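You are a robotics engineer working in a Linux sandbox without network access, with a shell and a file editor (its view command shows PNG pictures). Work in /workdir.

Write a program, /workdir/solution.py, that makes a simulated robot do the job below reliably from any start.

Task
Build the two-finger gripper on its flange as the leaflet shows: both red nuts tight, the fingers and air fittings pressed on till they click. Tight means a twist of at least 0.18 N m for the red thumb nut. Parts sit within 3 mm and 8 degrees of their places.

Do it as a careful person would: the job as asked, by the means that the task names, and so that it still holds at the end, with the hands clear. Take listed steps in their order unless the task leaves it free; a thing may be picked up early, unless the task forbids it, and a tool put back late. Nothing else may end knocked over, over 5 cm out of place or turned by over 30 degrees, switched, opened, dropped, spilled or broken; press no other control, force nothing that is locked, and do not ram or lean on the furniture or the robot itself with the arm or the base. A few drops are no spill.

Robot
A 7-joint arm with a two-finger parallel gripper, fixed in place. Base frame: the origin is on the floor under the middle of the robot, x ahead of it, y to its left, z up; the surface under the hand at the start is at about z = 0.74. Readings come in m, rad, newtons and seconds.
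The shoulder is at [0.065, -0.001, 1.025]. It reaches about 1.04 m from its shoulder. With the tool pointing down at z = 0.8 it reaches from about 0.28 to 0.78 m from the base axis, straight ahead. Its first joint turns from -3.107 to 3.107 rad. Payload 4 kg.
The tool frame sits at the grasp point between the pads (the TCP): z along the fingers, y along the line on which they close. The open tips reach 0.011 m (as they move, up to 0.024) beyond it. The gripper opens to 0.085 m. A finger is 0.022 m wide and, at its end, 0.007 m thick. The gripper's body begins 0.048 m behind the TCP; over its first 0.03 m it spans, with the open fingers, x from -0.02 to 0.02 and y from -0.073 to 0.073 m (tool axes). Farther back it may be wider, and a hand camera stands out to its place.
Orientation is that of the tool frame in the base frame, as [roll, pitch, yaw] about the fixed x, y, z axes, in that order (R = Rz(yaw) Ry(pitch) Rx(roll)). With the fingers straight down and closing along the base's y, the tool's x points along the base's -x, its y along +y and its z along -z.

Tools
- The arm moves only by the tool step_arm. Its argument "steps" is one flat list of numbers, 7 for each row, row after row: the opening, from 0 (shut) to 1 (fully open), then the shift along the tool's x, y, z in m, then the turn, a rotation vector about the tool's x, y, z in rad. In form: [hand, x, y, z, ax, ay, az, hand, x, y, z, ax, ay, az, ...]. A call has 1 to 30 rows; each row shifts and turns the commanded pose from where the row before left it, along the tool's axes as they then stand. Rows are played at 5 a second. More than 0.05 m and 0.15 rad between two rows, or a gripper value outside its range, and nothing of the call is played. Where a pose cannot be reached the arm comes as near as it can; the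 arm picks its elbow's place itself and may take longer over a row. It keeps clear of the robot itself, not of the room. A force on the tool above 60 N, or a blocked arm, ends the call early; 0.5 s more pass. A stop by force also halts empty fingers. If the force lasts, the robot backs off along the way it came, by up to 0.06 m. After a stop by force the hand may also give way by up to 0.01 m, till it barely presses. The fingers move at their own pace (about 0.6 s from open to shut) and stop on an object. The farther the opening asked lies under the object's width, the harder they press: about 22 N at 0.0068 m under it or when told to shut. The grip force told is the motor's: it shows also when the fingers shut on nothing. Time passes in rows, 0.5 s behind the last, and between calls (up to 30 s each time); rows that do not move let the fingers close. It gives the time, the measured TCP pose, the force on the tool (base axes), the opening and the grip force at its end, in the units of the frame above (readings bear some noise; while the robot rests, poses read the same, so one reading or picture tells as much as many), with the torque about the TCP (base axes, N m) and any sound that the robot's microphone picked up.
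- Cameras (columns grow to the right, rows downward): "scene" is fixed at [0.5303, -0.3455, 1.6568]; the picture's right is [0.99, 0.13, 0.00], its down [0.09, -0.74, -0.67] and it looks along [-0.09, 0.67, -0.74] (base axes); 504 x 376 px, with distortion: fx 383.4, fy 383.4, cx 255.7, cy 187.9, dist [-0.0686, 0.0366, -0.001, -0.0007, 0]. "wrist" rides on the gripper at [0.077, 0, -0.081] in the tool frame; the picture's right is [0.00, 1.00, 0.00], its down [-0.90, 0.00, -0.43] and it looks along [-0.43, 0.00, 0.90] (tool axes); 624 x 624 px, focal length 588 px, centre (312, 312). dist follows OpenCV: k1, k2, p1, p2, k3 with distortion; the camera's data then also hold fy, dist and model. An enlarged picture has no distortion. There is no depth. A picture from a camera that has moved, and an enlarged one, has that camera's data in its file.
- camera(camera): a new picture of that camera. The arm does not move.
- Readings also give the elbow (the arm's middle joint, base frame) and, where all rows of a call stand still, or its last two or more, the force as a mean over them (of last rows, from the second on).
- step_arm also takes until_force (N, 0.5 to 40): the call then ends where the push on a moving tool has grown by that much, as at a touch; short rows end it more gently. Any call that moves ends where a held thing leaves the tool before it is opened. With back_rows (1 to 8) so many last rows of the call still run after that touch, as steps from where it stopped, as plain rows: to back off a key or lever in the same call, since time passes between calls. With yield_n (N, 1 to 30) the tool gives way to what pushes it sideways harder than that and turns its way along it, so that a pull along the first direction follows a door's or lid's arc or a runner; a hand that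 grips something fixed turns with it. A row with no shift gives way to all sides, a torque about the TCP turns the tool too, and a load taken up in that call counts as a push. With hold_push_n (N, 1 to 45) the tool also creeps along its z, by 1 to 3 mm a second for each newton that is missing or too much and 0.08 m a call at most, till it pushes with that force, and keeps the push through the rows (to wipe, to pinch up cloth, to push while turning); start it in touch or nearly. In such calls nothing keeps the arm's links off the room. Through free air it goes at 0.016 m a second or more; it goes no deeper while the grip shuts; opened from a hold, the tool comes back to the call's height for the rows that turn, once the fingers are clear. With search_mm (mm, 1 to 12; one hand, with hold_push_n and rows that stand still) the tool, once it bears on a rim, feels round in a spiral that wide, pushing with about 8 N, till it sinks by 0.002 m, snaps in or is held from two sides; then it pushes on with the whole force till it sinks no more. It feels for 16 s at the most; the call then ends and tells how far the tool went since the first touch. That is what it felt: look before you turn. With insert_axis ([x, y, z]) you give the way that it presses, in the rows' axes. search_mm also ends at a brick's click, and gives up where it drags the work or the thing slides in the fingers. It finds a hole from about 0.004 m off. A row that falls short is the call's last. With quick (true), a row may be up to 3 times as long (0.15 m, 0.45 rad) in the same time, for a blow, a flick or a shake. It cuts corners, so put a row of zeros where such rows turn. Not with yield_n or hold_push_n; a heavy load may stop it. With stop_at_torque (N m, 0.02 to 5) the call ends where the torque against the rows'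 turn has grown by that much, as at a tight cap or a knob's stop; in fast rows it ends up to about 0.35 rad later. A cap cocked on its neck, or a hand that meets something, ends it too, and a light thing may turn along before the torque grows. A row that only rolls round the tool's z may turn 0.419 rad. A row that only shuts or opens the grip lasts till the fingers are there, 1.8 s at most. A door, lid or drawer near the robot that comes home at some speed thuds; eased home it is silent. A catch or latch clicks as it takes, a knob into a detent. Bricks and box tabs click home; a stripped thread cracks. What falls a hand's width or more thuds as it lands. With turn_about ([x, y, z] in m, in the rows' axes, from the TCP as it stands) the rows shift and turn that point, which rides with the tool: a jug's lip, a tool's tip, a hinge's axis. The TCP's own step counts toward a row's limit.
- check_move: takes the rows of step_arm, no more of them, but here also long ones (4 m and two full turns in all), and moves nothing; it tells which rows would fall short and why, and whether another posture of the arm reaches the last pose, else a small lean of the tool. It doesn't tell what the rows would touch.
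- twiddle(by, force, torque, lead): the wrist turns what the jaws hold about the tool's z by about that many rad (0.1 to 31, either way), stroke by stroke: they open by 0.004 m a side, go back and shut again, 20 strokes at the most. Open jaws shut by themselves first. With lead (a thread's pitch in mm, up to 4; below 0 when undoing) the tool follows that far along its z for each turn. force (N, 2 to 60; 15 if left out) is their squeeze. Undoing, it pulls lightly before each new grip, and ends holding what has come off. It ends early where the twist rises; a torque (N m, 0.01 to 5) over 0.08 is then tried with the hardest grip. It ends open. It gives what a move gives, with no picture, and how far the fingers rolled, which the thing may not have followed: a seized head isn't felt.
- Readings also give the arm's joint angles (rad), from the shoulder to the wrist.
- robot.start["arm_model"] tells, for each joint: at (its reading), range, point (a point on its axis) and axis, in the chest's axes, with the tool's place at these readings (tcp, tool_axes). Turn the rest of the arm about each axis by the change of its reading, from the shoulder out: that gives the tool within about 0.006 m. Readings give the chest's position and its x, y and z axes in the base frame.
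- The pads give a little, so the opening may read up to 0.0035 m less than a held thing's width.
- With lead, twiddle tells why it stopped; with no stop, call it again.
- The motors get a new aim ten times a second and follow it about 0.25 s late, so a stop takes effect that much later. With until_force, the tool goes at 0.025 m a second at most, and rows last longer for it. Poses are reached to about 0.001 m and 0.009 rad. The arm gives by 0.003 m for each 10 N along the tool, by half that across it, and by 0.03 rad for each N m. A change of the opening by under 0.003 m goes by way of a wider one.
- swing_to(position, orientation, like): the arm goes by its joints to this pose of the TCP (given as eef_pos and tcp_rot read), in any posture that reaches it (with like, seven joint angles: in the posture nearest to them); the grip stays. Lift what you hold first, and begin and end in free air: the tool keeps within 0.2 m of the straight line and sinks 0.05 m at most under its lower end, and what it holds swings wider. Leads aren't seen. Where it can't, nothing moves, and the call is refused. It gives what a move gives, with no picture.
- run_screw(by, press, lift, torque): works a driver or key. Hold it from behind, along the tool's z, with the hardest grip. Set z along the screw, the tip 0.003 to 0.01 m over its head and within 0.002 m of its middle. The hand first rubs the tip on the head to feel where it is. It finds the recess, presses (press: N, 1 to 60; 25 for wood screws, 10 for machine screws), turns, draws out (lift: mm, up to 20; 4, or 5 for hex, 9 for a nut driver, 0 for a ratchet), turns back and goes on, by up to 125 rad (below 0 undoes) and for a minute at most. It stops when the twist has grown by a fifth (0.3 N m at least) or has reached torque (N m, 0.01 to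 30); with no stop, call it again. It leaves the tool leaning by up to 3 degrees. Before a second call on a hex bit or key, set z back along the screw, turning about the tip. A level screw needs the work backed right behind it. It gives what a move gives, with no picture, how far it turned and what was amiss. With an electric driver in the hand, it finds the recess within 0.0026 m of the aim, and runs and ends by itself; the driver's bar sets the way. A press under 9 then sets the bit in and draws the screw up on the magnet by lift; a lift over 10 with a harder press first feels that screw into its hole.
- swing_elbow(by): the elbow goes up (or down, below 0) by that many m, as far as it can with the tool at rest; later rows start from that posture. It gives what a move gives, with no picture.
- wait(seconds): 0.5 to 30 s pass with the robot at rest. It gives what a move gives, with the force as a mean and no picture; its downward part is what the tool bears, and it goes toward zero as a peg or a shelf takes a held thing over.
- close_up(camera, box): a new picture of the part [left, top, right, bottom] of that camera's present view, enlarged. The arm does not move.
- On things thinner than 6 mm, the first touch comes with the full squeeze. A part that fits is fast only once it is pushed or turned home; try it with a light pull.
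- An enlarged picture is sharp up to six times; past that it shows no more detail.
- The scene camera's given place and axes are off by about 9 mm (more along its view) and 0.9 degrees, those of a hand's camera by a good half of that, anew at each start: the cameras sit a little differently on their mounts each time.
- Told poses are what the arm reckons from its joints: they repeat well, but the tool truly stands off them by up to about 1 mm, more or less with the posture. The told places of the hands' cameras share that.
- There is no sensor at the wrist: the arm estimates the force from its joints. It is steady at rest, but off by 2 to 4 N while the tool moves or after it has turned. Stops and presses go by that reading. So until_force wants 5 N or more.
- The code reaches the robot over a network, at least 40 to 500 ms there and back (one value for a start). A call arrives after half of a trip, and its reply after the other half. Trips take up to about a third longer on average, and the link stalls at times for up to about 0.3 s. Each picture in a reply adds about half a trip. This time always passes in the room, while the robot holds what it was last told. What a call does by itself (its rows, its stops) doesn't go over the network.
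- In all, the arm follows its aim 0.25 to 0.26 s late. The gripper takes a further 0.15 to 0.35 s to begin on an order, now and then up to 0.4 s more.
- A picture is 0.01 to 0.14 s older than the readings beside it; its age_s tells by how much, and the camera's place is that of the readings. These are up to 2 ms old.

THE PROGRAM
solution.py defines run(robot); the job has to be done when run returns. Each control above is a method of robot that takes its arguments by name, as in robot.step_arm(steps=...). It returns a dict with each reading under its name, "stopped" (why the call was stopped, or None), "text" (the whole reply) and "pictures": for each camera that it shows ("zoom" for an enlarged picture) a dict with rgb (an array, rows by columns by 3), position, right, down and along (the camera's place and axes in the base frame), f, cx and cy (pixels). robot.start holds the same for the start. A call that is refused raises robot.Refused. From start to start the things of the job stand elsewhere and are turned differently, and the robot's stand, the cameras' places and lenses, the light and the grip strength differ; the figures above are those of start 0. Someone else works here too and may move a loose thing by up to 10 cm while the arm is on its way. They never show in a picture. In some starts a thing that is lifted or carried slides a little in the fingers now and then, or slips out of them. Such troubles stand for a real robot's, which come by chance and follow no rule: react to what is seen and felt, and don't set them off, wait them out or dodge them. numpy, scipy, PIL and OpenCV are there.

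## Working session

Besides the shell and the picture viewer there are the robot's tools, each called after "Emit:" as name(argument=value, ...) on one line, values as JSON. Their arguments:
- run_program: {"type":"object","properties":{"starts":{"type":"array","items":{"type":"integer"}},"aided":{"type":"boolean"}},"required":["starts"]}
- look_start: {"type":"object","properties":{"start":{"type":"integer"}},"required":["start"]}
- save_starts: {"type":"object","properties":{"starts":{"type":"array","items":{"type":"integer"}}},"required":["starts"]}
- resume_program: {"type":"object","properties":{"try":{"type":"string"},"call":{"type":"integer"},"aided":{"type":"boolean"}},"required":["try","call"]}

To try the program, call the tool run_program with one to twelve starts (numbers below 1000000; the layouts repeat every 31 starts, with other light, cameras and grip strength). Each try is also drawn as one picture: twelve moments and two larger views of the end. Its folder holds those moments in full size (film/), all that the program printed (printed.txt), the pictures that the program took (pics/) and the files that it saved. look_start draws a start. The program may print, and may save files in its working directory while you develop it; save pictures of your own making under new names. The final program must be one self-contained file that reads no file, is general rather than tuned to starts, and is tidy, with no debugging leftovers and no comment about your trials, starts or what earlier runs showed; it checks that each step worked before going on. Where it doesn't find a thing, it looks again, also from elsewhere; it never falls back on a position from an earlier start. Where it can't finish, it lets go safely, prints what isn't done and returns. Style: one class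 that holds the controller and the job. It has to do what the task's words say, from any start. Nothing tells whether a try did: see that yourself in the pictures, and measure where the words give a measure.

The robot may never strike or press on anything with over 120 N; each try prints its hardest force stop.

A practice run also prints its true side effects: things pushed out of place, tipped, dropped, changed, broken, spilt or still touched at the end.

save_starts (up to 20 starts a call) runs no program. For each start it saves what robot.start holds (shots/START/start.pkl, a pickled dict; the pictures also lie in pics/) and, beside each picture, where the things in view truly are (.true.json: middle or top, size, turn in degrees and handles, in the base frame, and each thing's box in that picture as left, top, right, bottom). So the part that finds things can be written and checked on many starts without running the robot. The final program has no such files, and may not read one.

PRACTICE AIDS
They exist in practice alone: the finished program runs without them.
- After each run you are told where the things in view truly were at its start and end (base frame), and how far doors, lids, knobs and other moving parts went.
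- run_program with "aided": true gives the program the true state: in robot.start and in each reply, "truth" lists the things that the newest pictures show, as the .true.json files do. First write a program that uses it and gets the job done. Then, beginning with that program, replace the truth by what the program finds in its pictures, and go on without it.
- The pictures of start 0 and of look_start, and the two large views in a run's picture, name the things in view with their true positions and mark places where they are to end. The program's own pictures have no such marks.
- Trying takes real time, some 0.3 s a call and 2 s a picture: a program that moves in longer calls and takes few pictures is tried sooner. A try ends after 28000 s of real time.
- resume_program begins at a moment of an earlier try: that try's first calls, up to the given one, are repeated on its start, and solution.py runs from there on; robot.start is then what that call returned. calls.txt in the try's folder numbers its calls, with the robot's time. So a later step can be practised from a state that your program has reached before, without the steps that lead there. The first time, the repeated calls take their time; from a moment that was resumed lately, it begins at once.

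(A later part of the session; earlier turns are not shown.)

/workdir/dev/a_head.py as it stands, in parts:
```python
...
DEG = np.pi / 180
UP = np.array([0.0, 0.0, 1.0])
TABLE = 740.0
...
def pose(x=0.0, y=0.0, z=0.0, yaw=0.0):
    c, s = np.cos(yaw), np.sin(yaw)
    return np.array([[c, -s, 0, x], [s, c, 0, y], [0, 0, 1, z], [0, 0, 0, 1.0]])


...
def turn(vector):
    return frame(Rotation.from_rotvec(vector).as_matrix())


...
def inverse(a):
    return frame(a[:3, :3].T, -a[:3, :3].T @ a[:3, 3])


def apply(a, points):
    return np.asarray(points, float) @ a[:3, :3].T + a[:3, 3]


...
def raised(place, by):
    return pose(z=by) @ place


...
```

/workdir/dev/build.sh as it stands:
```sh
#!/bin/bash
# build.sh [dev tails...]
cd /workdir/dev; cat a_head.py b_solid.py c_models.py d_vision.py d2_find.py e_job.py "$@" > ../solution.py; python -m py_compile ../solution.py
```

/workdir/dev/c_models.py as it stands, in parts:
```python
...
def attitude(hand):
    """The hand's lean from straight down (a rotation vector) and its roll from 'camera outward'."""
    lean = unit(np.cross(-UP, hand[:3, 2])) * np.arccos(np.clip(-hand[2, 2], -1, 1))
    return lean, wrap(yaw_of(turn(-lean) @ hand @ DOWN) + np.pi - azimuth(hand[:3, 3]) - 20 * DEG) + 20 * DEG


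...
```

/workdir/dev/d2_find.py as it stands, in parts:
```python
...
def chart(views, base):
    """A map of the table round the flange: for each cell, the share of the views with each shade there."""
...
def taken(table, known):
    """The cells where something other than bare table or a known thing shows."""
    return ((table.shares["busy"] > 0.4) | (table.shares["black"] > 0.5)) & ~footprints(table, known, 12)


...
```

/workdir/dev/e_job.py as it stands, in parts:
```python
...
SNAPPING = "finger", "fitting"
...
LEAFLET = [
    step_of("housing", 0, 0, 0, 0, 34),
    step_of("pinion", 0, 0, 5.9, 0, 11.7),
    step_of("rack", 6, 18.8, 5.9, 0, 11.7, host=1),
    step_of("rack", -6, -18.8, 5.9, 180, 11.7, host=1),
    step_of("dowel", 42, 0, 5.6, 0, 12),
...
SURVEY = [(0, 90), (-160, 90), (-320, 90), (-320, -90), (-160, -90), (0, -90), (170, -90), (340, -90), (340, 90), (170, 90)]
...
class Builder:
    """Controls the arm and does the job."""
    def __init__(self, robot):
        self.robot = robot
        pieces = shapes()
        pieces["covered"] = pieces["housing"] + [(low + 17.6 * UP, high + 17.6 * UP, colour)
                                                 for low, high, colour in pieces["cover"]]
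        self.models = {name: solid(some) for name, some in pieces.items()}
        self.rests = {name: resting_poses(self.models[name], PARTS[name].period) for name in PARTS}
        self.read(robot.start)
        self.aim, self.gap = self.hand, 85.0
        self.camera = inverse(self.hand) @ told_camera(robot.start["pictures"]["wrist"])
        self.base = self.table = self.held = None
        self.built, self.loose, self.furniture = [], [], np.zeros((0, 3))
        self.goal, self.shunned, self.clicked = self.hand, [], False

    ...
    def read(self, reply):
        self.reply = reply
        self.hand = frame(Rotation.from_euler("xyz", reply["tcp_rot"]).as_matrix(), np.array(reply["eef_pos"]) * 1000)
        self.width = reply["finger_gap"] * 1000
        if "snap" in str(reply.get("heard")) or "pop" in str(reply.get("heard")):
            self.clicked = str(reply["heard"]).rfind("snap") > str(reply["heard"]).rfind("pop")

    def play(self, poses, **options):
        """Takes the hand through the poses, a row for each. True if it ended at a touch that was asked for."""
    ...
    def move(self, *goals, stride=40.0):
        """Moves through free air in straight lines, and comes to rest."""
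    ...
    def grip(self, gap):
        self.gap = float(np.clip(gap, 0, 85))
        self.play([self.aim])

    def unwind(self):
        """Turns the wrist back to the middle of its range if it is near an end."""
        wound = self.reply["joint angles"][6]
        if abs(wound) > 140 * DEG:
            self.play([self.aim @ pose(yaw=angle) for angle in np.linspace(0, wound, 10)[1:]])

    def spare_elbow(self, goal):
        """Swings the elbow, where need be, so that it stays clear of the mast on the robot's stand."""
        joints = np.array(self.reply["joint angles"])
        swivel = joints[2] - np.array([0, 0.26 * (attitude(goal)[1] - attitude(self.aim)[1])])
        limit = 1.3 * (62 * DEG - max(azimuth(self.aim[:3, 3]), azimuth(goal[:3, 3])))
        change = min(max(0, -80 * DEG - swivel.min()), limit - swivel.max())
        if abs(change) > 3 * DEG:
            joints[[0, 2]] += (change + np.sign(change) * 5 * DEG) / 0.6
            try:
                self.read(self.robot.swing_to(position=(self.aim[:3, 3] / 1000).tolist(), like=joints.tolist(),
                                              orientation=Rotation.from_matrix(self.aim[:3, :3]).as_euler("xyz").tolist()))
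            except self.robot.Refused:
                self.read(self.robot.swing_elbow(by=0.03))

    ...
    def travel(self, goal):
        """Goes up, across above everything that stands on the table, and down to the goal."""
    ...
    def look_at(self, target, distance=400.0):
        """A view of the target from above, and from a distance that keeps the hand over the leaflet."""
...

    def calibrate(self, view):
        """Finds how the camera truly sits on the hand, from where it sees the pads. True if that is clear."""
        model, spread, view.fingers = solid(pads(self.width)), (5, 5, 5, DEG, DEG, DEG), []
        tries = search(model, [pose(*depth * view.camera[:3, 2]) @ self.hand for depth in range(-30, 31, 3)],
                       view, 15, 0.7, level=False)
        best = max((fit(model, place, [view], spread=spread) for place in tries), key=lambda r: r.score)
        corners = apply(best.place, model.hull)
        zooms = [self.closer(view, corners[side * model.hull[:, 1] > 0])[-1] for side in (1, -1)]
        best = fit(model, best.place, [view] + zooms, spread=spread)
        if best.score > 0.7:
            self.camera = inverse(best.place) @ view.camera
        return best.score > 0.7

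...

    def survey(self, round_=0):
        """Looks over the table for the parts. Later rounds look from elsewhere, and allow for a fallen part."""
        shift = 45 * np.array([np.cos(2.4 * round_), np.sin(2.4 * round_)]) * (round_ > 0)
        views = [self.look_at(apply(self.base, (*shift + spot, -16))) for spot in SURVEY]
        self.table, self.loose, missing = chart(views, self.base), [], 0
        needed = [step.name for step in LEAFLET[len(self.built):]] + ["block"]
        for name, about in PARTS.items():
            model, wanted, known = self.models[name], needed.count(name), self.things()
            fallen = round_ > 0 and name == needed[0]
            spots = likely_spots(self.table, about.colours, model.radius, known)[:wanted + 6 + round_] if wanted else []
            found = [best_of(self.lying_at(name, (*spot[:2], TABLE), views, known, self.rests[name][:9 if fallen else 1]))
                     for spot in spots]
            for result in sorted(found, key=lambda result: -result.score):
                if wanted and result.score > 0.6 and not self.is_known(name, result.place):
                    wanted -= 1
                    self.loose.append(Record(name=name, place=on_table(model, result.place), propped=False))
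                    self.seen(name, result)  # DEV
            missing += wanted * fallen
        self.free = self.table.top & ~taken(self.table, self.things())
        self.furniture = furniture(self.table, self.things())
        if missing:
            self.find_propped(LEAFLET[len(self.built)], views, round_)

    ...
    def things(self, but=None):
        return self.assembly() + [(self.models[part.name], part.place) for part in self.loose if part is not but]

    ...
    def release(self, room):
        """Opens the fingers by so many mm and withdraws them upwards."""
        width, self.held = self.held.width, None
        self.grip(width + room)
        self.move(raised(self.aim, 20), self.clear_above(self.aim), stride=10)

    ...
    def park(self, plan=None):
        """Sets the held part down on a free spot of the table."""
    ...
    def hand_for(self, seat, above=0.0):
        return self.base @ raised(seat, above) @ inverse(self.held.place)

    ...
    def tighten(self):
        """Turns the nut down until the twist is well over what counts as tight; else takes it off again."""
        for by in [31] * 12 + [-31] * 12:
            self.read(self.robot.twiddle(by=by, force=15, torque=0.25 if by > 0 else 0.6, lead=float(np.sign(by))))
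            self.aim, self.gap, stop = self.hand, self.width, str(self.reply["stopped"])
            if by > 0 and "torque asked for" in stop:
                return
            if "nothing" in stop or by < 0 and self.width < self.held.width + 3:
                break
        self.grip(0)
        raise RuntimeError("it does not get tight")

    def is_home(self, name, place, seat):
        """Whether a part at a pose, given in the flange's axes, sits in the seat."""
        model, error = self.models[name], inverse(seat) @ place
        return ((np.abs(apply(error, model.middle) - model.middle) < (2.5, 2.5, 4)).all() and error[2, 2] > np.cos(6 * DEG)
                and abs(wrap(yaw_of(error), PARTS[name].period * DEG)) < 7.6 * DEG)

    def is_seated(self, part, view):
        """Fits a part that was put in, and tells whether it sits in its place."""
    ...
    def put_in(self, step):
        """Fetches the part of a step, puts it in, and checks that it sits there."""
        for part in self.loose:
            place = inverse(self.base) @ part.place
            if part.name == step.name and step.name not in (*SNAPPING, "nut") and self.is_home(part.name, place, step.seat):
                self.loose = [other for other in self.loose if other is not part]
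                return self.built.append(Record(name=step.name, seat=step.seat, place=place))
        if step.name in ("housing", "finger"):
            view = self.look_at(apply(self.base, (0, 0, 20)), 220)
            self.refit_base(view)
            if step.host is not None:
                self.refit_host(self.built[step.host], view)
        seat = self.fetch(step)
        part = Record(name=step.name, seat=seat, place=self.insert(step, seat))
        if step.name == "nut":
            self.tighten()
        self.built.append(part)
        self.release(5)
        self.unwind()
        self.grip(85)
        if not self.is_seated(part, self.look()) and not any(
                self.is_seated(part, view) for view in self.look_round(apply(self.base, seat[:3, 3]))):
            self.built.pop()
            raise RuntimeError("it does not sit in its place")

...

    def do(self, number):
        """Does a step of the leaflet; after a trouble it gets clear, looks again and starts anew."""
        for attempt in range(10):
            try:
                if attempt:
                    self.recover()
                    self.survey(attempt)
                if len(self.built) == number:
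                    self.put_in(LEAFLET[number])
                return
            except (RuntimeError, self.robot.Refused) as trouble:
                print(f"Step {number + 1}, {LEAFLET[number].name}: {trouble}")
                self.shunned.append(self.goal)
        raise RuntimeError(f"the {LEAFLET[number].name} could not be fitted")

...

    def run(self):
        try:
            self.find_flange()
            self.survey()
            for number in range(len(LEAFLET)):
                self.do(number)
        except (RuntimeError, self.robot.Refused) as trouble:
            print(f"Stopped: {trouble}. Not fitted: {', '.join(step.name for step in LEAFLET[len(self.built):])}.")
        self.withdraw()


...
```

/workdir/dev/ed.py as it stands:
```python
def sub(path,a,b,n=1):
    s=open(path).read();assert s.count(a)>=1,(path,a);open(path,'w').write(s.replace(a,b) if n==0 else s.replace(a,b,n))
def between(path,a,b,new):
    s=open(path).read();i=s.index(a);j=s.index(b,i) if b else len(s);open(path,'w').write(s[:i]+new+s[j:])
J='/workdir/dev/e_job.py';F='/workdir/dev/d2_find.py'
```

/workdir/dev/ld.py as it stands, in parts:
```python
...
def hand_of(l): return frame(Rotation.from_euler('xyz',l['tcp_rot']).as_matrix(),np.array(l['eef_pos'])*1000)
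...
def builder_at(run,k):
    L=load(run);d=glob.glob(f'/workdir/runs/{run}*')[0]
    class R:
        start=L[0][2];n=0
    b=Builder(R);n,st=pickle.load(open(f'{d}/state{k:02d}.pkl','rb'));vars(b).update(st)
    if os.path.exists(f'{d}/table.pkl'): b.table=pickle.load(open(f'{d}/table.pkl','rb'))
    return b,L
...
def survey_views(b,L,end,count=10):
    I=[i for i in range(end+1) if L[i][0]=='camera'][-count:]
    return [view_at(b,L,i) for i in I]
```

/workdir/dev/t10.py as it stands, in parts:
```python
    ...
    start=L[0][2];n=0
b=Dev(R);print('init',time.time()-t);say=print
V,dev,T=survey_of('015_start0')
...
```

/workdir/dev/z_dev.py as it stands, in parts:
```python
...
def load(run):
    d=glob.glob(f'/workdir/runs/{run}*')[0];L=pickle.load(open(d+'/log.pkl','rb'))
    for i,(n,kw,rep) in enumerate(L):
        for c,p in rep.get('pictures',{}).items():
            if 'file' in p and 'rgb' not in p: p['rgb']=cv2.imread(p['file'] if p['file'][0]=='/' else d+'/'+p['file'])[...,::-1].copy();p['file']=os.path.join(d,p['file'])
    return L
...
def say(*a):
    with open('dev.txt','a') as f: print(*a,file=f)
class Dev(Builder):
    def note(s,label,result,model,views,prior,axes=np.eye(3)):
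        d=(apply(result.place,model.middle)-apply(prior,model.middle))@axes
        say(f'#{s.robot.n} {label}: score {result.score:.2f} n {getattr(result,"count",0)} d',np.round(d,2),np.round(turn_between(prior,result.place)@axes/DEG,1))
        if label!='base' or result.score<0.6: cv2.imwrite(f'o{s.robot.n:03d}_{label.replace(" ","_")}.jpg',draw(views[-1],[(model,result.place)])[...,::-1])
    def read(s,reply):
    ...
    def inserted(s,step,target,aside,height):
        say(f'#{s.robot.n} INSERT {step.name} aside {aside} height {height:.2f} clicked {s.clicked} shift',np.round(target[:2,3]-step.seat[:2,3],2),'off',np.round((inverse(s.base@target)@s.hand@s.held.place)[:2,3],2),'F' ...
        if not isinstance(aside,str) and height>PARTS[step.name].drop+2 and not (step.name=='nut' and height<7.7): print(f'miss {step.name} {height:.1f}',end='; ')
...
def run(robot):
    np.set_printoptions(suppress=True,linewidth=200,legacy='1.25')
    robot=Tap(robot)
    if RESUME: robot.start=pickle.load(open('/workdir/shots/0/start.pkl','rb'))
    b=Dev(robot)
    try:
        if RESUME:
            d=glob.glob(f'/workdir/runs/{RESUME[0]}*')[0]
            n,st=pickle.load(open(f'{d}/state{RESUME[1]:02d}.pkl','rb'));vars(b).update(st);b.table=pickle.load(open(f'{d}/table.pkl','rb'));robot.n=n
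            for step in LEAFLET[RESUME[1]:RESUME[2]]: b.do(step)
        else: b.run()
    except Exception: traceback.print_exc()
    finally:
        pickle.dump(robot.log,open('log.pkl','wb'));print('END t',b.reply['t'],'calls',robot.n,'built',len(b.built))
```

```bash
cd /workdir/dev; python - <<'EOF'
from ed import *
between(J,'    def unwind(','    def spare_elbow','''    def unwind(self):
        """Turns the wrist back to the middle of its range."""
        self.play([self.aim @ pose(yaw=angle) for angle in np.linspace(0, self.reply["joint angles"][6], 10)[1:]])

''')
sub(J,'''        self.release(5)
        self.unwind()
''','''        self.release(5)
        if step.name == "nut":
            self.unwind()
''')
sub(J,'''        self.unwind()
        if self.held:
            self.park()''','''        if abs(self.reply["joint angles"][6]) > 150 * DEG:
            self.unwind()
        if self.held:
            self.park()''')
sub(J,'self.clicked','self.fast',0)
sub(J,'''            if by > 0 and "torque asked for" in stop:
                return
''','''            self.fast = by > 0 and "torque asked for" in stop
            if self.fast:
                return
''')
sub(J,'''            if part.name == step.name and step.name not in (*SNAPPING, "nut") and self.is_home(part.name, place, step.seat):
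''','''            if (part.name == step.name and (self.fast or step.name not in (*SNAPPING, "nut"))
                    and self.is_home(part.name, place, step.seat)):
''')
sub(J,'''        for attempt in range(10):
''','''        self.fast = False
        for attempt in range(10):
''')
sub(J,'''    def run(self):
''','''    def review(self):
        """Looks at the finished gripper, and names the outer parts that are not seen in their places."""
        doubtful = [part for part in self.built if part.name not in ("housing", "pinion", "rack", "dowel")]
        for side in (-60, -60), (60, -60), (0, 70):
            if doubtful:
                view = self.look_at(apply(self.base, (*side, 30)), 260)
                doubtful = [part for part in doubtful if not self.is_seated(part, view)]
        if doubtful:
            print(f"Not seen in place at the end: {', '.join(part.name for part in doubtful)}.")

    def run(self):
''')
sub(J,'''                self.do(number)
        except (RuntimeError, self.robot.Refused) as trouble:
            print(f"Stopped: {trouble}. Not fitted: {', '.join(step.name for step in LEAFLET[len(self.built):])}.")''','''                self.do(number)
            self.review()
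        except (RuntimeError, self.robot.Refused) as trouble:
            left = ", ".join(step.name for step in LEAFLET[len(self.built):]) or "none"
            print(f"Stopped: {trouble}. Parts not fitted: {left}.")''')
Z='z_dev.py'
sub(Z,'s.clicked','s.fast')
between(Z,'    def survey(s','    def calibrate','''    def seen(s,name,r): s.scores=getattr(s,'scores',[])+[round(float(r.score),2)]
    def survey(s,round_=0):
        s.scores=[];t=time.process_time();super().survey(round_)
        say(f'#{s.robot.n} SURVEY',round_,f'cpu {time.process_time()-t:.0f}',' '.join(f'{p.name}({p.place[0,3]:.0f},{p.place[1,3]:.0f}'+(f' up{p.place[2,2]:.1f}' if p.place[2,2]<0.99 else '')+(f' PROPPED z{p.place[2,3]:.0f}' if p.propped else '')+f'){sc}' for p,sc in zip(s.loose,s.scores+[''])))
    def find_propped(s,step,views,round_):
        pickle.dump((s.robot.n,{k:v for k,v in vars(s).items() if k not in ('robot','models','rests','table','free')}),open(f'prop{s.robot.n}.pkl','wb'))
        super().find_propped(step,views,round_)
''')
between(Z,'    def do(s','def run(','''    def do(s,number):
        st={k:v for k,v in vars(s).items() if k not in ('robot','models','rests','table')}
        pickle.dump((s.robot.n,st),open(f'state{len(s.built):02d}.pkl','wb'))
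        if not os.path.exists('table.pkl'): pickle.dump(s.table,open('table.pkl','wb'))
        try: super().do(number)
        except RuntimeError:
            if not SKIP: raise
            say('GIVE UP',number);print('GIVE UP',number);raise
    def insert(s,step,seat):
        k=len(s.built);rng=s.__dict__.setdefault('rng',np.random.default_rng(int(s.base[0,3]*1000)));done=s.__dict__.setdefault('dropped',set())
        if k not in done and DROPS:
            done.add(k);mode=DROPS(k,rng)
            if mode=='table':
                s.move(raised(s.aim,50));s.move(s.aim@turn([rng.uniform(-15,15)*DEG,rng.uniform(10,50)*DEG*(1 if (s.aim@turn([0,.3,0]))[2,0]>(s.aim@turn([0,-.3,0]))[2,0] else -1),0]))
            if mode=='assembly':
                s.travel(s.hand_for(pose(rng.uniform(-40,40),rng.uniform(-40,30))@seat,max(step.entry+12,45-seat[2,3],(95-seat[2,3])*(k>9))))
            if mode:
                say(f'#{s.robot.n} FORCED DROP',step.name,mode,np.round(s.hand[:3,3]));s.held=None;s.grip(s.width+12);s.robot.wait(seconds=2);raise RuntimeError('forced drop '+mode)
        return super().insert(step,seat)
RESUME=None;DROPS=None;SKIP=False
''')
sub(Z,'for step in LEAFLET[RESUME[1]:RESUME[2]]: b.do(step)','for k in range(RESUME[1],RESUME[2]): b.do(k)')
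sub(Z,'''f'o{s.robot.n:03d}_{label.replace(" ","_")}.jpg\'''','''f'o{s.robot.n:03d}_{label.split("[")[0].replace(" ","_")}.jpg\'''')
sub(Z,"if label!='base' or result.score<0.6:","if label!='base' and 'guess' not in label or result.score<0.6:")
sub('ld.py','b=Builder(R);','b=Dev(R);')
open('build.sh','w').write('''#!/bin/bash
# build.sh [dev tails...]; without tails the DEV lines are stripped
cd /workdir/dev; cat a_head.py b_solid.py c_models.py d_vision.py d2_find.py e_job.py "$@" > ../solution.py
[ $# = 0 ] && sed -i '/# DEV$/d' ../solution.py
python -m py_compile ../solution.py
''')
EOF
cat > t13.py <<'EOF'
exec(open('/workdir/dev/ld.py').read())
import time
b,L=builder_at('022_start0',0);V=survey_views(b,L,pickle.load(open('/workdir/runs/022_start0/state00.pkl','rb'))[0])
for p in b.loose: p.propped=False
b.table=chart(V,b.base);b.free=b.table.top&~taken(b.table,b.things());b.shunned=[]
print({n:[np.round(-r[2,:3],1).tolist() for r in R_] for n,R_ in b.rests.items()})
all_=b.loose;rng=np.random.default_rng(int(sys.argv[1]))
for k,step in enumerate(LEAFLET):
    if k and LEAFLET[k-1].name==step.name or len(sys.argv)>2 and step.name not in sys.argv[2:]: continue
    b.built=[Record(name=s.name,seat=s.seat,place=s.seat) for s in LEAFLET[:k]]
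    src=[p for p in all_ if p.name==step.name][0]
    for i,rest in enumerate(b.rests[step.name]):
        out=[];t=time.time()
        for trial in range(3 if i else 1):
            part=Record(name=step.name,place=pose(*apply(src.place,b.models[step.name].middle)[:2],TABLE,rng.uniform(0,6.28))@rest,propped=False);s=''
            for it in range(6):
                b.loose=[p for p in all_ if p.name in [q.name for q in LEAFLET[k:]]+['block'] and p is not src]+[part]
                plan=b.plan(part,step)
                if not plan: s+='RAKE';break
                h=part.place@inverse(plan.hold.place)
                if plan.seat is not None: s+='seat';break
                e=plan.place@inverse(plan.hold.place)
                s+=f'{np.arccos(min(1,-h[2,2]))/DEG:.0f}/{np.arccos(min(1,-e[2,2]))/DEG:.0f}>{plan.place[2,2]:.1f} ';part.place=plan.place
            out.append(s)
        print(step.name,np.round(-rest[2,:3],1),' | '.join(out),f'{time.time()-t:.0f}s',flush=True)
EOF
timeout 550 python t13.py 0
```

```text
{'block': [[-0.0, -0.0, -1.0]], 'housing': [[-0.0, -0.0, -1.0], [0.0, -0.0, 1.0]], 'cover': [[-0.0, -0.0, -1.0], [0.0, -0.0, 1.0]], 'nut': [[-0.0, -0.0, -1.0], [0.0, -0.0, 1.0], [0.6, -0.3, -0.8], [0.9, -0.5, -0.0]], 'tip': [[-0.0, -0.0, -1.0], [0.0, -0.0, 1.0], [1.0, -0.0, -0.0], [0.7, 0.7, -0.0]], 'pinion': [[-0.0, -0.0, -1.0], [0.7, 0.7, 0.0]], 'sensor': [[-0.0, -0.0, -1.0], [1.0, 0.3, -0.0]], 'fitting': [[-0.0, -0.0, -1.0], [0.9, -0.5, -0.0], [0.0, -0.0, 1.0]], 'finger': [[-0.0, -0.0, -1.0], [1.0, -0.0, 0.1], [-1.0, -0.0, 0.1], [-0.0, -1.0, 0.0], [-0.0, 0.9, 0.5], [0.4, 0.8, 0.5]], 'dowel': [[-0.0, -0.0, -1.0], [0.8, 0.6, -0.0]], 'rack': [[-0.0, -0.0, -1.0], [-0.0, 1.0, -0.0], [-0.0, -1.0, -0.0]]}
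housing [-0. -0. -1.] seat 0s
housing [ 0. -0.  1.] RAKE | RAKE | RAKE 0s
pinion [-0. -0. -1.] seat 0s
pinion [0.7 0.7 0. ] 0/0>-0.0 30/60>1.0 seat | 30/60>1.0 seat | 0/0>-0.0 30/60>1.0 seat 1s
rack [-0. -0. -1.] seat 0s
rack [-0.  1. -0.] 30/60>1.0 seat | 0/0>0.0 60/30>1.0 seat | 0/0>0.0 60/30>1.0 seat 1s
rack [-0. -1. -0.] 0/0>0.0 60/30>1.0 seat | 30/60>1.0 seat | 30/60>1.0 seat 1s
dowel [-0. -0. -1.] seat 0s
dowel [ 0.8  0.6 -0. ] 30/60>1.0 seat | 30/60>1.0 seat | 30/60>1.0 seat 2s
cover [-0. -0. -1.] seat 0s
cover [ 0. -0.  1.] 30/30>-1.0 0/0>-1.0 0/0>-1.0 0/0>-1.0 0/0>-1.0 0/0>-1.0  | 30/30>-1.0 0/0>-1.0 0/0>-1.0 0/0>-1.0 0/0>-1.0 0/0>-1.0  | 30/30>-1.0 0/0>-1.0 0/0>-1.0 0/0>-1.0 0/0>-1.0 0/0>-1.0  2s
nut [-0. -0. -1.] seat 0s
nut [ 0. -0.  1.] 60/30>0.0 30/60>1.0 seat | 60/30>0.0 30/60>1.0 seat | 60/30>0.0 30/60>1.0 seat 3s
nut [ 0.6 -0.3 -0.8] 1/41>1.0 seat | 15/26>1.0 seat | 11/40>1.0 seat 2s
nut [ 0.9 -0.5 -0. ] 30/19>0.8 15/26>1.0 seat | 30/60>1.0 seat | 30/19>0.8 15/26>1.0 seat 2s
finger [-0. -0. -1.] seat 0s
finger [ 1.  -0.   0.1] 30/60>-0.0 45/46>1.0 seat | 60/34>1.0 seat | 60/34>1.0 seat 0s
finger [-1.  -0.   0.1] 60/34>1.0 seat | 60/34>1.0 seat | 60/34>1.0 seat 0s
finger [-0. -1.  0.] 30/61>1.0 seat | 45/46>1.0 seat | 30/61>1.0 seat 0s
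finger [-0.   0.9  0.5] 0/0>-0.5 0/0>-0.5 0/0>-0.5 0/0>-0.5 0/0>-0.5 0/0>-0.5  | 0/0>-0.5 0/0>-0.5 0/0>-0.5 0/0>-0.5 0/0>-0.5 0/0>-0.5  | 0/0>-0.5 0/0>-0.5 0/0>-0.5 0/0>-0.5 0/0>-0.5 0/0>-0.5  1s
finger [0.4 0.8 0.5] 23/2>-0.5 0/0>-0.5 0/0>-0.5 0/0>-0.5 0/0>-0.5 0/0>-0.5  | 29/63>-0.1 60/34>1.0 seat | 29/63>-0.1 60/34>1.0 seat 1s
tip [-0. -0. -1.] seat 0s
tip [ 0. -0.  1.] 60/30>0.0 30/60>1.0 seat | 60/30>0.0 30/60>1.0 seat | 30/60>0.0 0/0>0.0 60/30>1.0 seat 1s
tip [ 1. -0. -0.] 0/0>0.0 60/30>1.0 seat | 30/60>1.0 seat | 30/60>1.0 seat 0s
tip [ 0.7  0.7 -0. ] 0/45>0.0 60/30>1.0 seat | 0/45>0.0 60/30>1.0 seat | 0/45>0.0 60/30>1.0 seat 1s
fitting [-0. -0. -1.] seat 1s
fitting [ 0.9 -0.5 -0. ] 33/60>1.0 seat | 0/0>0.0 60/30>1.0 seat | 33/60>1.0 seat 2s
fitting [ 0. -0.  1.] 60/33>0.0 30/60>1.0 seat | 60/33>0.0 30/60>1.0 seat | 60/33>0.0 30/60>1.0 seat 3s
sensor [-0. -0. -1.] seat 0s
sensor [ 1.   0.3 -0. ] 30/1>0.0 30/59>1.0 seat | 30/1>0.0 30/59>1.0 seat | 30/30>0.0 30/59>1.0 seat 2s
```

```bash
cd /workdir/dev; cat > z_drop1.py <<'EOF'
def DROPS(k,rng):
    if k==0: DROPS.ph=int(rng.integers(0,2))
    return 'table' if k in ((1,2,4,7,9,11,13,15) if DROPS.ph else (3,5,8,10,12,14,15)) else None
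EOF
./build.sh z_dev.py z_drop1.py
```

```text
(no output)
```

Emit:
run_program(starts=[1,2,5,7])

```text
start 1: the program ran to its end; ended at 3159 s after 1615 calls; force stops 0; side effects: none; picture: runs/023_start1/film.png
truly, at the start (base frame, m): gripper housing middle [0.165, 0.577, 0.749], turned -64.0 degrees; brass pinion middle [0.648, 0.087, 0.746], turned -7.0 degrees; gripper cover middle [0.612, 0.291, 0.744], turned -59.0 degrees; toothed rack middle [0.321, 0.231, 0.755], turned -58.0 degrees; dowel pin middle [0.253, 0.473, 0.75], turned -91.0 degrees; finger tip middle [0.593, 0.099, 0.749], turned 35.0 degrees; toothed rack middle [0.336, 0.56, 0.755], turned 169.0 degrees; dowel pin middle [0.03, 0.435, 0.75], turned -21.0 degrees; finger tip middle [0.451, 0.064, 0.749], turned 164.0 degrees; jaw sensor middle [0.296, 0.495, 0.757], turned 140.0 degrees; snap-on finger middle [0.366, 0.129, 0.764], turned 144.0 degrees; red thumb nut middle [0.439, 0.182, 0.747], turned 74.0 degrees; air fitting middle [0.227, 0.308, 0.754], turned -102.0 degrees; snap-on finger middle [0.496, 0.13, 0.764], turned 69.0 degrees; red thumb nut middle [0.512, 0.427, 0.747], turned -96.0 degrees; air fitting middle [0.095, 0.404, 0.754], turned 153.0 degrees
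truly, at the end (base frame, m): gripper housing middle [0.356, 0.357, 0.765], turned -45.0 degrees; brass pinion middle [0.366, 0.366, 0.768], turned -5.0 degrees; gripper cover middle [0.612, 0.291, 0.744], turned -59.0 degrees; toothed rack middle [0.351, 0.357, 0.777], turned 135.0 degrees; dowel pin middle [0.4, 0.52, 0.745], turned -71.0 degrees; finger tip middle [0.593, 0.099, 0.749], turned 35.0 degrees; toothed rack middle [0.381, 0.375, 0.777], turned -45.0 degrees; dowel pin middle [0.396, 0.336, 0.772], turned -75.0 degrees; finger tip middle [0.451, 0.064, 0.749], turned 164.0 degrees; jaw sensor middle [0.296, 0.495, 0.757], turned 140.0 degrees; snap-on finger middle [0.366, 0.129, 0.764], turned 144.0 degrees; red thumb nut middle [0.439, 0.182, 0.747], turned 74.0 degrees; air fitting middle [0.227, 0.308, 0.754], turned -102.0 degrees; snap-on finger middle [0.488, 0.272, 0.764], turned 39.0 degrees; red thumb nut middle [0.512, 0.427, 0.747], turned -96.0 degrees; air fitting middle [0.095, 0.404, 0.754], turned 153.0 degrees
Step 2, pinion: forced drop table
Step 3, rack: forced drop table
miss rack 11.9; miss rack 11.3; Step 5, dowel: forced drop table
Step 6, dowel: no way was found to take it
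Step 6, dowel: no way was found to take it
Step 6, dowel: no way was found to take it
Step 6, dowel: no way was found to take it
Step 6, dowel: no way was found to take it
Step 6, dowel: stopped in row 1: the held thing left the tool; the commanded pose is now the measured one
Step 6, dowel: the fingers did not close on it
Step 6, dowel: the fingers did not close on it
Step 6, dowel: the fingers did not close on it
Step 6, dowel: it is not where it was seen
Stopped: the dowel could not be fitted. Parts not fitted: dowel, cover, nut, nut, finger, finger, tip, tip, fitting, fitting, sensor.
END t 3158.8 calls 1615 built 5

start 2: the program ran to its end; ended at 3438 s after 1304 calls; force stops 0; side effects: none; picture: runs/023_start2/film.png
truly, at the start (base frame, m): gripper housing middle [0.323, 0.538, 0.749], turned -142.0 degrees; brass pinion middle [0.344, 0.223, 0.746], turned -8.0 degrees; gripper cover middle [0.593, 0.218, 0.744], turned -157.0 degrees; toothed rack middle [0.252, 0.219, 0.755], turned -170.0 degrees; dowel pin middle [0.212, 0.453, 0.75], turned 158.0 degrees; finger tip middle [0.362, 0.165, 0.749], turned -76.0 degrees; toothed rack middle [0.495, 0.398, 0.755], turned 60.0 degrees; dowel pin middle [0.306, 0.245, 0.75], turned 21.0 degrees; finger tip middle [0.551, 0.339, 0.749], turned -112.0 degrees; jaw sensor middle [0.112, 0.523, 0.757], turned -138.0 degrees; snap-on finger middle [0.26, 0.296, 0.764], turned 21.0 degrees; red thumb nut middle [0.432, 0.173, 0.747], turned -163.0 degrees; air fitting middle [0.179, 0.439, 0.754], turned 14.0 degrees; snap-on finger middle [0.61, 0.104, 0.764], turned 177.0 degrees; red thumb nut middle [0.493, 0.149, 0.747], turned 1.0 degrees; air fitting middle [0.438, 0.445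, 0.754], turned 11.0 degrees
truly, at the end (base frame, m): gripper housing middle [0.391, 0.321, 0.765], turned -45.0 degrees; gripper cover middle [0.401, 0.331, 0.778], turned 135.0 degrees; toothed rack middle [0.415, 0.341, 0.777], turned -45.0 degrees; dowel pin middle [0.431, 0.301, 0.772], turned 119.0 degrees; finger tip middle [0.362, 0.165, 0.749], turned -76.0 degrees; toothed rack middle [0.387, 0.322, 0.777], turned 134.0 degrees; dowel pin middle [0.371, 0.361, 0.772], turned -55.0 degrees; finger tip middle [0.551, 0.339, 0.749], turned -112.0 degrees; jaw sensor middle [0.112, 0.523, 0.757], turned -138.0 degrees; snap-on finger middle [0.26, 0.296, 0.764], turned 21.0 degrees; red thumb nut middle [0.449, 0.282, 0.789], turned 173.0 degrees; air fitting middle [0.179, 0.439, 0.754], turned 14.0 degrees; snap-on finger middle [0.61, 0.104, 0.764], turned 177.0 degrees; red thumb nut middle [0.352, 0.378, 0.79], turned 19.0 degrees; air fitting middle [0.438, 0.445, 0.754], turned 11.0 degrees; parts block middle [0.15, 0.412, 0.747], turned -45.0 degrees
miss rack 9.5; miss rack 10.4; miss rack 8.3; miss rack 9.2; miss rack 9.5; miss rack 9.7; miss rack 9.5; miss rack 7.7; miss rack 8.8; miss rack 9.1; miss rack 9.1; miss rack 7.6; Step 3, rack: it does not go in
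Step 4, rack: forced drop table
Step 4, rack: it is not where it was seen
Step 4, rack: it was not found
Step 4, rack: it cannot be made out
Step 4, rack: it is not where it was seen
Step 4, rack: it is not where it was seen
Step 6, dowel: forced drop table
Step 9, nut: forced drop table
Step 9, nut: it has slid too far in the fingers
Step 9, nut: it slipped out of the fingers
Step 9, nut: it slipped out of the fingers
Step 9, nut: it slipped out of the fingers
Step 9, nut: it is not where it was seen
Step 9, nut: it slipped out of the fingers
Step 9, nut: it slipped out of the fingers
Step 9, nut: it slipped out of the fingers
Step 9, nut: it slipped out of the fingers
Stopped: the nut could not be fitted. Parts not fitted: nut, finger, finger, tip, tip, fitting, fitting, sensor.
END t 3438.2 calls 1304 built 8

start 5: the program ran to its end; ended at 1484 s after 785 calls; force stops 0; side effects: gr dowel1 on the floor; picture: runs/023_start5/film.png
truly, at the start (base frame, m): gripper housing middle [0.357, 0.636, 0.749], turned 59.0 degrees; brass pinion middle [0.289, 0.257, 0.746], turned 19.0 degrees; gripper cover middle [0.701, 0.218, 0.744], turned 39.0 degrees; toothed rack middle [0.275, 0.479, 0.755], turned 106.0 degrees; dowel pin middle [0.265, 0.57, 0.75], turned 112.0 degrees; finger tip middle [0.349, 0.296, 0.749], turned 30.0 degrees; toothed rack middle [0.456, 0.549, 0.755], turned 12.0 degrees; dowel pin middle [0.187, 0.552, 0.75], turned 134.0 degrees; finger tip middle [0.611, 0.383, 0.749], turned -124.0 degrees; jaw sensor middle [0.47, 0.176, 0.757], turned -144.0 degrees; snap-on finger middle [0.536, 0.382, 0.764], turned -23.0 degrees; red thumb nut middle [0.645, 0.012, 0.747], turned 118.0 degrees; air fitting middle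 [0.413, 0.139, 0.754], turned 1.0 degrees; snap-on finger middle [0.392, 0.215, 0.764], turned 85.0 degrees; red thumb nut middle [0.598, 0.143, 0.747], turned -102.0 degrees; air fitting middle [0.529, 0.494, 0.754], turned 133.0 degrees
truly, at the end (base frame, m): gripper housing middle [0.462, 0.321, 0.765], turned -45.0 degrees; brass pinion middle [0.472, 0.33, 0.768], turned -133.0 degrees; gripper cover middle [0.701, 0.218, 0.744], turned 39.0 degrees; toothed rack middle [0.456, 0.322, 0.777], turned 135.0 degrees; finger tip middle [0.349, 0.296, 0.749], turned 30.0 degrees; toothed rack middle [0.488, 0.338, 0.777], turned -45.0 degrees; finger tip middle [0.611, 0.383, 0.749], turned -124.0 degrees; jaw sensor middle [0.47, 0.176, 0.757], turned -144.0 degrees; snap-on finger middle [0.342, 0.462, 0.764], turned -141.0 degrees; red thumb nut middle [0.645, 0.012, 0.747], turned 118.0 degrees; air fitting middle [0.413, 0.139, 0.754], turned 1.0 degrees; snap-on finger middle [0.392, 0.215, 0.764], turned 85.0 degrees; red thumb nut middle [0.598, 0.143, 0.747], turned -102.0 degrees; air fitting middle [0.529, 0.494, 0.754], turned 133.0 degrees; green hose plug middle [0.831, -0.042, 0.747], turned 38.0 degrees; blue hose plug middle [0.748, -0.112, 0.747], turned 38.0 degrees
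Step 2, pinion: forced drop table
Step 3, rack: forced drop table
Step 5, dowel: forced drop table
Step 6, dowel: it is not where it was seen
Step 6, dowel: it is not where it was seen
Step 6, dowel: it was not found
Step 6, dowel: it is not where it was seen
Step 6, dowel: it was not found
Step 6, dowel: it is not where it was seen
Step 6, dowel: it was not found
Step 6, dowel: it is not where it was seen
Step 6, dowel: it was not found
Step 6, dowel: it is not where it was seen
Stopped: the dowel could not be fitted. Parts not fitted: dowel, cover, nut, nut, finger, finger, tip, tip, fitting, fitting, sensor.
END t 1483.6 calls 785 built 5

start 7: the program ran to its end; ended at 826 s after 482 calls; force stops 0; side effects: none; picture: runs/023_start7/film.png
truly, at the start (base frame, m): gripper housing middle [0.272, 0.599, 0.749], turned -29.0 degrees; brass pinion middle [0.491, 0.52, 0.746], turned 50.0 degrees; gripper cover middle [0.655, 0.245, 0.744], turned -54.0 degrees; toothed rack middle [0.273, 0.359, 0.755], turned -72.0 degrees; dowel pin middle [0.262, 0.307, 0.75], turned -131.0 degrees; finger tip middle [0.42, 0.184, 0.749], turned 4.0 degrees; toothed rack middle [0.156, 0.566, 0.755], turned 140.0 degrees; dowel pin middle [0.009, 0.532, 0.75], turned 14.0 degrees; finger tip middle [0.508, 0.144, 0.749], turned 115.0 degrees; jaw sensor middle [0.221, 0.334, 0.757], turned 146.0 degrees; snap-on finger middle [0.567, 0.343, 0.764], turned 159.0 degrees; red thumb nut middle [0.552, 0.178, 0.747], turned 114.0 degrees; air fitting middle [0.345, 0.675, 0.754], turned -77.0 degrees; snap-on finger middle [0.482, 0.223, 0.764], turned -49.0 degrees; red thumb nut middle [0.358, 0.264, 0.747], turned -153.0 degrees; air fitting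 middle [0.443, 0.487, 0.754], turned 55.0 degrees
truly, at the end (base frame, m): gripper housing middle [0.392, 0.391, 0.765], turned -45.0 degrees; brass pinion middle [0.401, 0.401, 0.768], turned 45.0 degrees; gripper cover middle [0.655, 0.245, 0.744], turned -54.0 degrees; toothed rack middle [0.272, 0.521, 0.755], turned 30.0 degrees; dowel pin middle [0.262, 0.307, 0.75], turned -131.0 degrees; finger tip middle [0.42, 0.184, 0.749], turned 4.0 degrees; toothed rack middle [0.417, 0.409, 0.777], turned -45.0 degrees; dowel pin middle [0.009, 0.532, 0.75], turned 14.0 degrees; finger tip middle [0.508, 0.144, 0.749], turned 115.0 degrees; jaw sensor middle [0.221, 0.334, 0.757], turned 146.0 degrees; snap-on finger middle [0.567, 0.343, 0.764], turned 159.0 degrees; red thumb nut middle [0.552, 0.178, 0.747], turned 114.0 degrees; air fitting middle [0.345, 0.675, 0.754], turned -77.0 degrees; snap-on finger middle [0.482, 0.223, 0.764], turned -49.0 degrees; red thumb nut middle [0.358, 0.264, 0.747], turned -153.0 degrees; air fitting middle [0.443, 0.487, 0.754], turned 55.0 degrees
Step 2, pinion: forced drop table
Step 3, rack: forced drop table
Step 4, rack: the arm fell short of a pose
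Step 4, rack: the arm fell short of a pose
Step 4, rack: the arm fell short of a pose
Step 4, rack: the arm fell short of a pose
Step 4, rack: the arm fell short of a pose
Step 4, rack: the arm fell short of a pose
Step 4, rack: stopped in row 18: the held thing left the tool; the commanded pose is now the measured one
Step 4, rack: the arm fell short of a pose
Step 4, rack: the arm fell short of a pose
Step 4, rack: the arm fell short of a pose
Stopped: the rack could not be fitted. Parts not fitted: rack, dowel, dowel, cover, nut, nut, finger, finger, tip, tip, fitting, fitting, sensor.
END t 825.9 calls 482 built 3
```

```bash
cd /workdir; cat > dev/lg.sh <<'EOF'
#!/bin/bash
# lg.sh run from to [name filter for surveys]
awk -v a=$2 -v b=$3 '{n=substr($1,2)+0; if(n>=a&&n<=b) print}' /workdir/runs/$1/dev.txt | grep -v " base: " | python -c "
import sys,re
k='$4'
for l in sys.stdin:
    l=re.sub(' +',' ',l.strip()).replace('[ ','[').replace(' ]',']').replace('. ',' ').replace('.]',']')
    if 'SURVEY' in l: l=' '.join(l.split()[:5])+' '+' '.join(re.findall(k+r'\([^)]*\)[0-9.]*',l))
    print(l[:170])"
EOF
chmod +x dev/lg.sh; dev/lg.sh 023_start7 50 330 rack
```

```text
#51 guess housing[0.98, 0.91, 0.95]: score 0.98 n 188 d [0.8 -0.01 -0.5] [-0.1 -0.1 0.1]
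#51 loose housing: score 0.92 n 624 d [0.65 -0.01 -0.01] [-0.1 -0.1 0.1]
#55 picked gap 32.4 force 27.9
#58 held housing: score 0.97 n 410 d [0.42 -0.03 0.05] [0.3 0.1 -0]
#61 INSERT housing aside [0 0] height 0.42 clicked False shift [0 0] off [-0.56 0.5] F [0.5, -1.2, -4.0]
#65 built housing: score 0.94 n 630 d [-0.02 -0.02 0.04] [-0.1 -0.1 -0]
#65 PLAN pinion t 104.6 at [490 519 740] up 1.00 cost 0.1/12.7 gap 36.5 pt (0, 0, 10.5) lean 0/0 roll -11/15
#68 guess pinion[1.03, 0.96, 0.49]: score 1.03 n 169 d [0.05 0.26 -0.08] [0 0 -1.2]
#69 loose pinion: score 0.88 n 1108 d [0.07 0.31 -0.01] [0 0 -1.2]
#73 picked gap 26.5 force 27.7
#75 FORCED DROP pinion table [489 520 840]
#77 RECOVER
#109 SURVEY 1 cpu 9 rack(273,358)0.96 rack(154,563)0.93
#109 PLAN pinion t 166.7 at [527 556 740] up 1.00 cost 6.0/19.7 gap 36.5 pt (0, 0, 10.5) lean 30/30 roll 2/-106
#112 guess pinion[1.03, 0.96, 0.14]: score 1.03 n 201 d [0.79 0.14 -1.01] [-0 0.1 -0.4]
#113 loose pinion: score 0.95 n 828 d [0.88 0.24 -0.02] [-0 0.1 -0.4]
#117 picked gap 26.5 force 27.8
#121 held pinion: score 0.92 n 772 d [-0.75 0.17 0.03] [-0.2 -6.8 0.2]
#123 INSERT pinion aside [0 0] height 6.23 clicked False shift [0 0] off [-0.32 0.13] F [-1.1, 1.7, -0.1]
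#128 built pinion: score 0.95 n 790 d [-0.3 -0.11 -0.14] [0.2 -0.3 0.2]
#128 PLAN rack t 203.1 at [273 358 740] up 1.00 cost 0.3/8.4 gap 18 pt (20, 0, 18) lean 0/0 roll 57/92
#132 guess rack[0.97, 0.88, 0.4, 0.4]: score 0.97 n 133 d [1.31 -0.12 -0.25] [-0 0.1 0.4]
#133 loose rack: score 0.90 n 1008 d [1.34 -0.02 0.01] [-0 0.1 0.4]
#137 picked gap 8.0 force 28.6
#139 FORCED DROP rack table [281 339 848]
#141 RECOVER
#173 SURVEY 1 cpu 11 rack(155,563)0.93 rack(280,356 up0.0)0.9
#173 PLAN rack t 271.1 at [155 563 740] up 1.00 cost 0.4/8.5 gap 18 pt (20, 0, 18) lean 0/0 roll 65/-88
#176 guess rack[0.99, 0.92, 0.4, 0.56]: score 0.99 n 154 d [0.31 0.7 0.05] [-0 0.1 -0.7]
#177 loose rack: score 0.88 n 948 d [0.22 0.75 -0.02] [-0 0.1 -0.7]
#181 picked gap 8.0 force 28.4
#185 held rack: score 0.87 n 580 d [-0.54 0.04 0.03] [0.1 0.1 0]
#186 built pinion: score 0.85 n 220 d [0.14 0.14 0.05] [-0.3 0 -0.1]
#188 INSERT rack aside [0 0] height 0.11 clicked False shift [-0.04 -0.35] off [-0.25 0.55] F [1.1, -0.6, 1.8]
#193 built rack: score 0.94 n 908 d [-0.06 0.37 -0.1] [-0.5 -0 0.1]
#193 PLAN rack t 315.9 at [280 356 744] up 0.00 cost 2.2/2.6 gap 21.2 pt (-10, 0, 5.6) lean 0/0 roll 35/-93 PARK
#196 guess rack[1.0, 0.42, 0.93, 0.44]: score 1.00 n 164 d [0.49 -1.94 -0.23] [0 -0 -0.1]
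#197 loose rack: score 0.97 n 1126 d [0.4 -1.89 0] [0 -0 -0.1]
#201 picked gap 11.5 force 28.0
#205 held rack: score 0.96 n 642 d [-0.11 0 -0.01] [0.5 -0.1 0.2]
#209 PLAN rack t 347.7 at [273 550 744] up 0.00 cost 14.8/35.2 gap 70 pt (0, 0, 6.5) lean 60/30 roll -4/-98 PARK
#212 guess rack[1.04, 0.62, 0.86, 0.62]: score 1.04 n 237 d [0.56 0.01 -0.6] [0.1 0 -0.1]
#213 loose rack: score 0.92 n 1560 d [0.66 0 0.02] [0.1 0 -0.2]
#219 picked gap 60.0 force 27.2
#224 held rack: score 0.95 n 1514 d [0.64 0 0.3] [-0.4 -1 -0.1]
#228 PLAN rack t 389.5 at [244 656 740] up 1.00 cost 0.0/7.9 gap 18 pt (20, 0, 18) lean 0/0 roll -9/87
#232 guess rack[0.97, 0.9, 0.43, 0.51]: score 0.97 n 150 d [0.11 0.36 -0.02] [-0 -0.1 0.3]
#233 loose rack: score 0.88 n 940 d [0.14 0.4 0.01] [-0 -0.1 0.3]
#237 picked gap 8.0 force 28.1
#240 RECOVER
#241 RECOVER
#242 RECOVER
#243 RECOVER
#250 held rack: score 0.88 n 596 d [-0.27 -0.04 0.05] [-0.2 0 0.1]
#288 SURVEY 4 cpu 12 rack(265,538)0.94
#288 PLAN rack t 480.2 at [265 538 740] up 1.00 cost 0.1/15.9 gap 18 pt (20, 0, 18) lean 0/0 roll -4/87
#291 guess rack[0.98, 0.91, 0.42, 0.43]: score 0.98 n 151 d [0.09 0.01 -0.02] [-0 -0 0.1]
#292 loose rack: score 0.89 n 942 d [0.03 0.07 -0] [-0 -0 0.3]
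#296 picked gap 8.0 force 27.7
#299 RECOVER
#305 held rack: score 0.89 n 612 d [-0.33 -0.04 -0] [-0.1 0.1 0.1]
```

```bash
cd /workdir/dev; cat > jt.py <<'EOF'
exec(open('/workdir/dev/ld.py').read())
L=pickle.load(open(f'/workdir/runs/{sys.argv[1]}/log.pkl','rb'))
for i in range(int(sys.argv[2]),int(sys.argv[3])+1):
    n,kw,r=L[i]
    if 'joint angles' in r and n not in('camera','close_up'):
        h=hand_of(r);le,ro=attitude(h)
        print(i,n[:5],len(kw.get('steps',[]))//7,np.round(h[:3,3]).astype(int),f'lean {np.linalg.norm(le)/DEG:.0f} roll {ro/DEG:.0f}',np.round(np.degrees(r['joint angles'])).astype(int),f'g{r["finger_gap"]*1000:.0f}',r["joints allow a turn about the tool's z of"] if len(sys.argv)>4 else '',(r['stopped'] or '')[:50])
    elif 'refused' in r: print(i,n,r['refused'][:200])
EOF
python jt.py 023_start7 209 252 x; python - <<'EOF'
import pickle
L=pickle.load(open('/workdir/runs/023_start7/log.pkl','rb'))
print(L[240][2]['text'][:900])
EOF
```

```text
209 step_ 8 [279 540 826] lean 1 roll -93 [  59   51  -17   72   15   60 -108] g21 [1.92, -5.411] 
210 step_ 3 [279 540 826] lean 1 roll -93 [  59   51  -17   72   15   60 -108] g85 [1.92, -5.411] 
211 step_ 16 [248 505 831] lean 25 roll -0 [ 58  36 -19 112  59  17 -62] g85 [4.014, -4.363] 
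214 step_ 3 [248 505 831] lean 25 roll -0 [ 58  36 -19 112  59  17 -62] g70 [4.014, -4.363] 
215 step_ 8 [265 534 819] lean 60 roll -4 [113  66  52 133   7 -59 -55] g70 [5.061, -5.411] 
216 step_ 4 [264 534 788] lean 60 roll -4 [113  71  50 132   4 -61 -56] g70 [5.061, -5.411] 
217 step_ 8 [265 534 759] lean 60 roll -4 [112  76  48 131   0 -63 -56] g70 [4.887, -5.411] 
218 step_ 1 [265 534 759] lean 60 roll -4 [112  76  48 131  -1 -63 -56] g60 [4.887, -5.411] 
219 step_ 4 [265 533 778] lean 60 roll -4 [113  73  49 132   2 -62 -56] g60 [5.061, -5.411] 
220 step_ 5 [265 533 830] lean 60 roll -4 [114  64  53 134   8 -58 -54] g60 [5.061, -5.411] 
t: 409.6
eef_pos: [0.3166, 0.5271, 0.8521]
tcp_rot: [3.141, -0.002, 1.78]
ft_force: [1.7, -0.1, -2.4]
ft_torque: [-0.06, 0.34, -0.04]
finger_gap: 0.008
finger_force: 28.0
joint angles: [0.648, 1.503, -1.878, 1.215, -1.527, -1.88, 3.054]
elbow: [0.4031, 0.2421, 1.0591]
out of reach, approached as far as the arm can: row 7 (row 7: joint 7 at its end (1 is at the shoulder); short by 0.026 m and 0.122 rad)
joints allow a turn about the tool's z of: [6.109, 0.0]
chest position: [0.0001, -0.0001, 1.0248]
chest axes: [[1.0, 0.0, 0.0], [0.0, 1.0, 0.0], [0.0, 0.0, 1.0]]Traceback (most recent call last):
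  File "/workdir/dev/jt.py", line 7, in <module>
    print(i,n[:5],len(kw.get('steps',[]))//7,np.round(h[:3,3]).astype(int),f'lean {np.linalg.norm(le)/DEG:.0f} roll {ro/DEG:.0f}',np.round(np.degrees(r['joint angles'])).astype(int),f'g{r["finger_gap"]*1000:.0f}',r["joints allow a turn about the tool's z of"] if len(sys.argv)>4 else '',(r['stopped'] or '')[:50])
                                                                                                                                                                                                                     ~^^^^^^^^^^^^^^^^^^^^^^^^^^^^^^^^^^^^^^^^^^^^^
KeyError: "joints allow a turn about the tool's z of"
```

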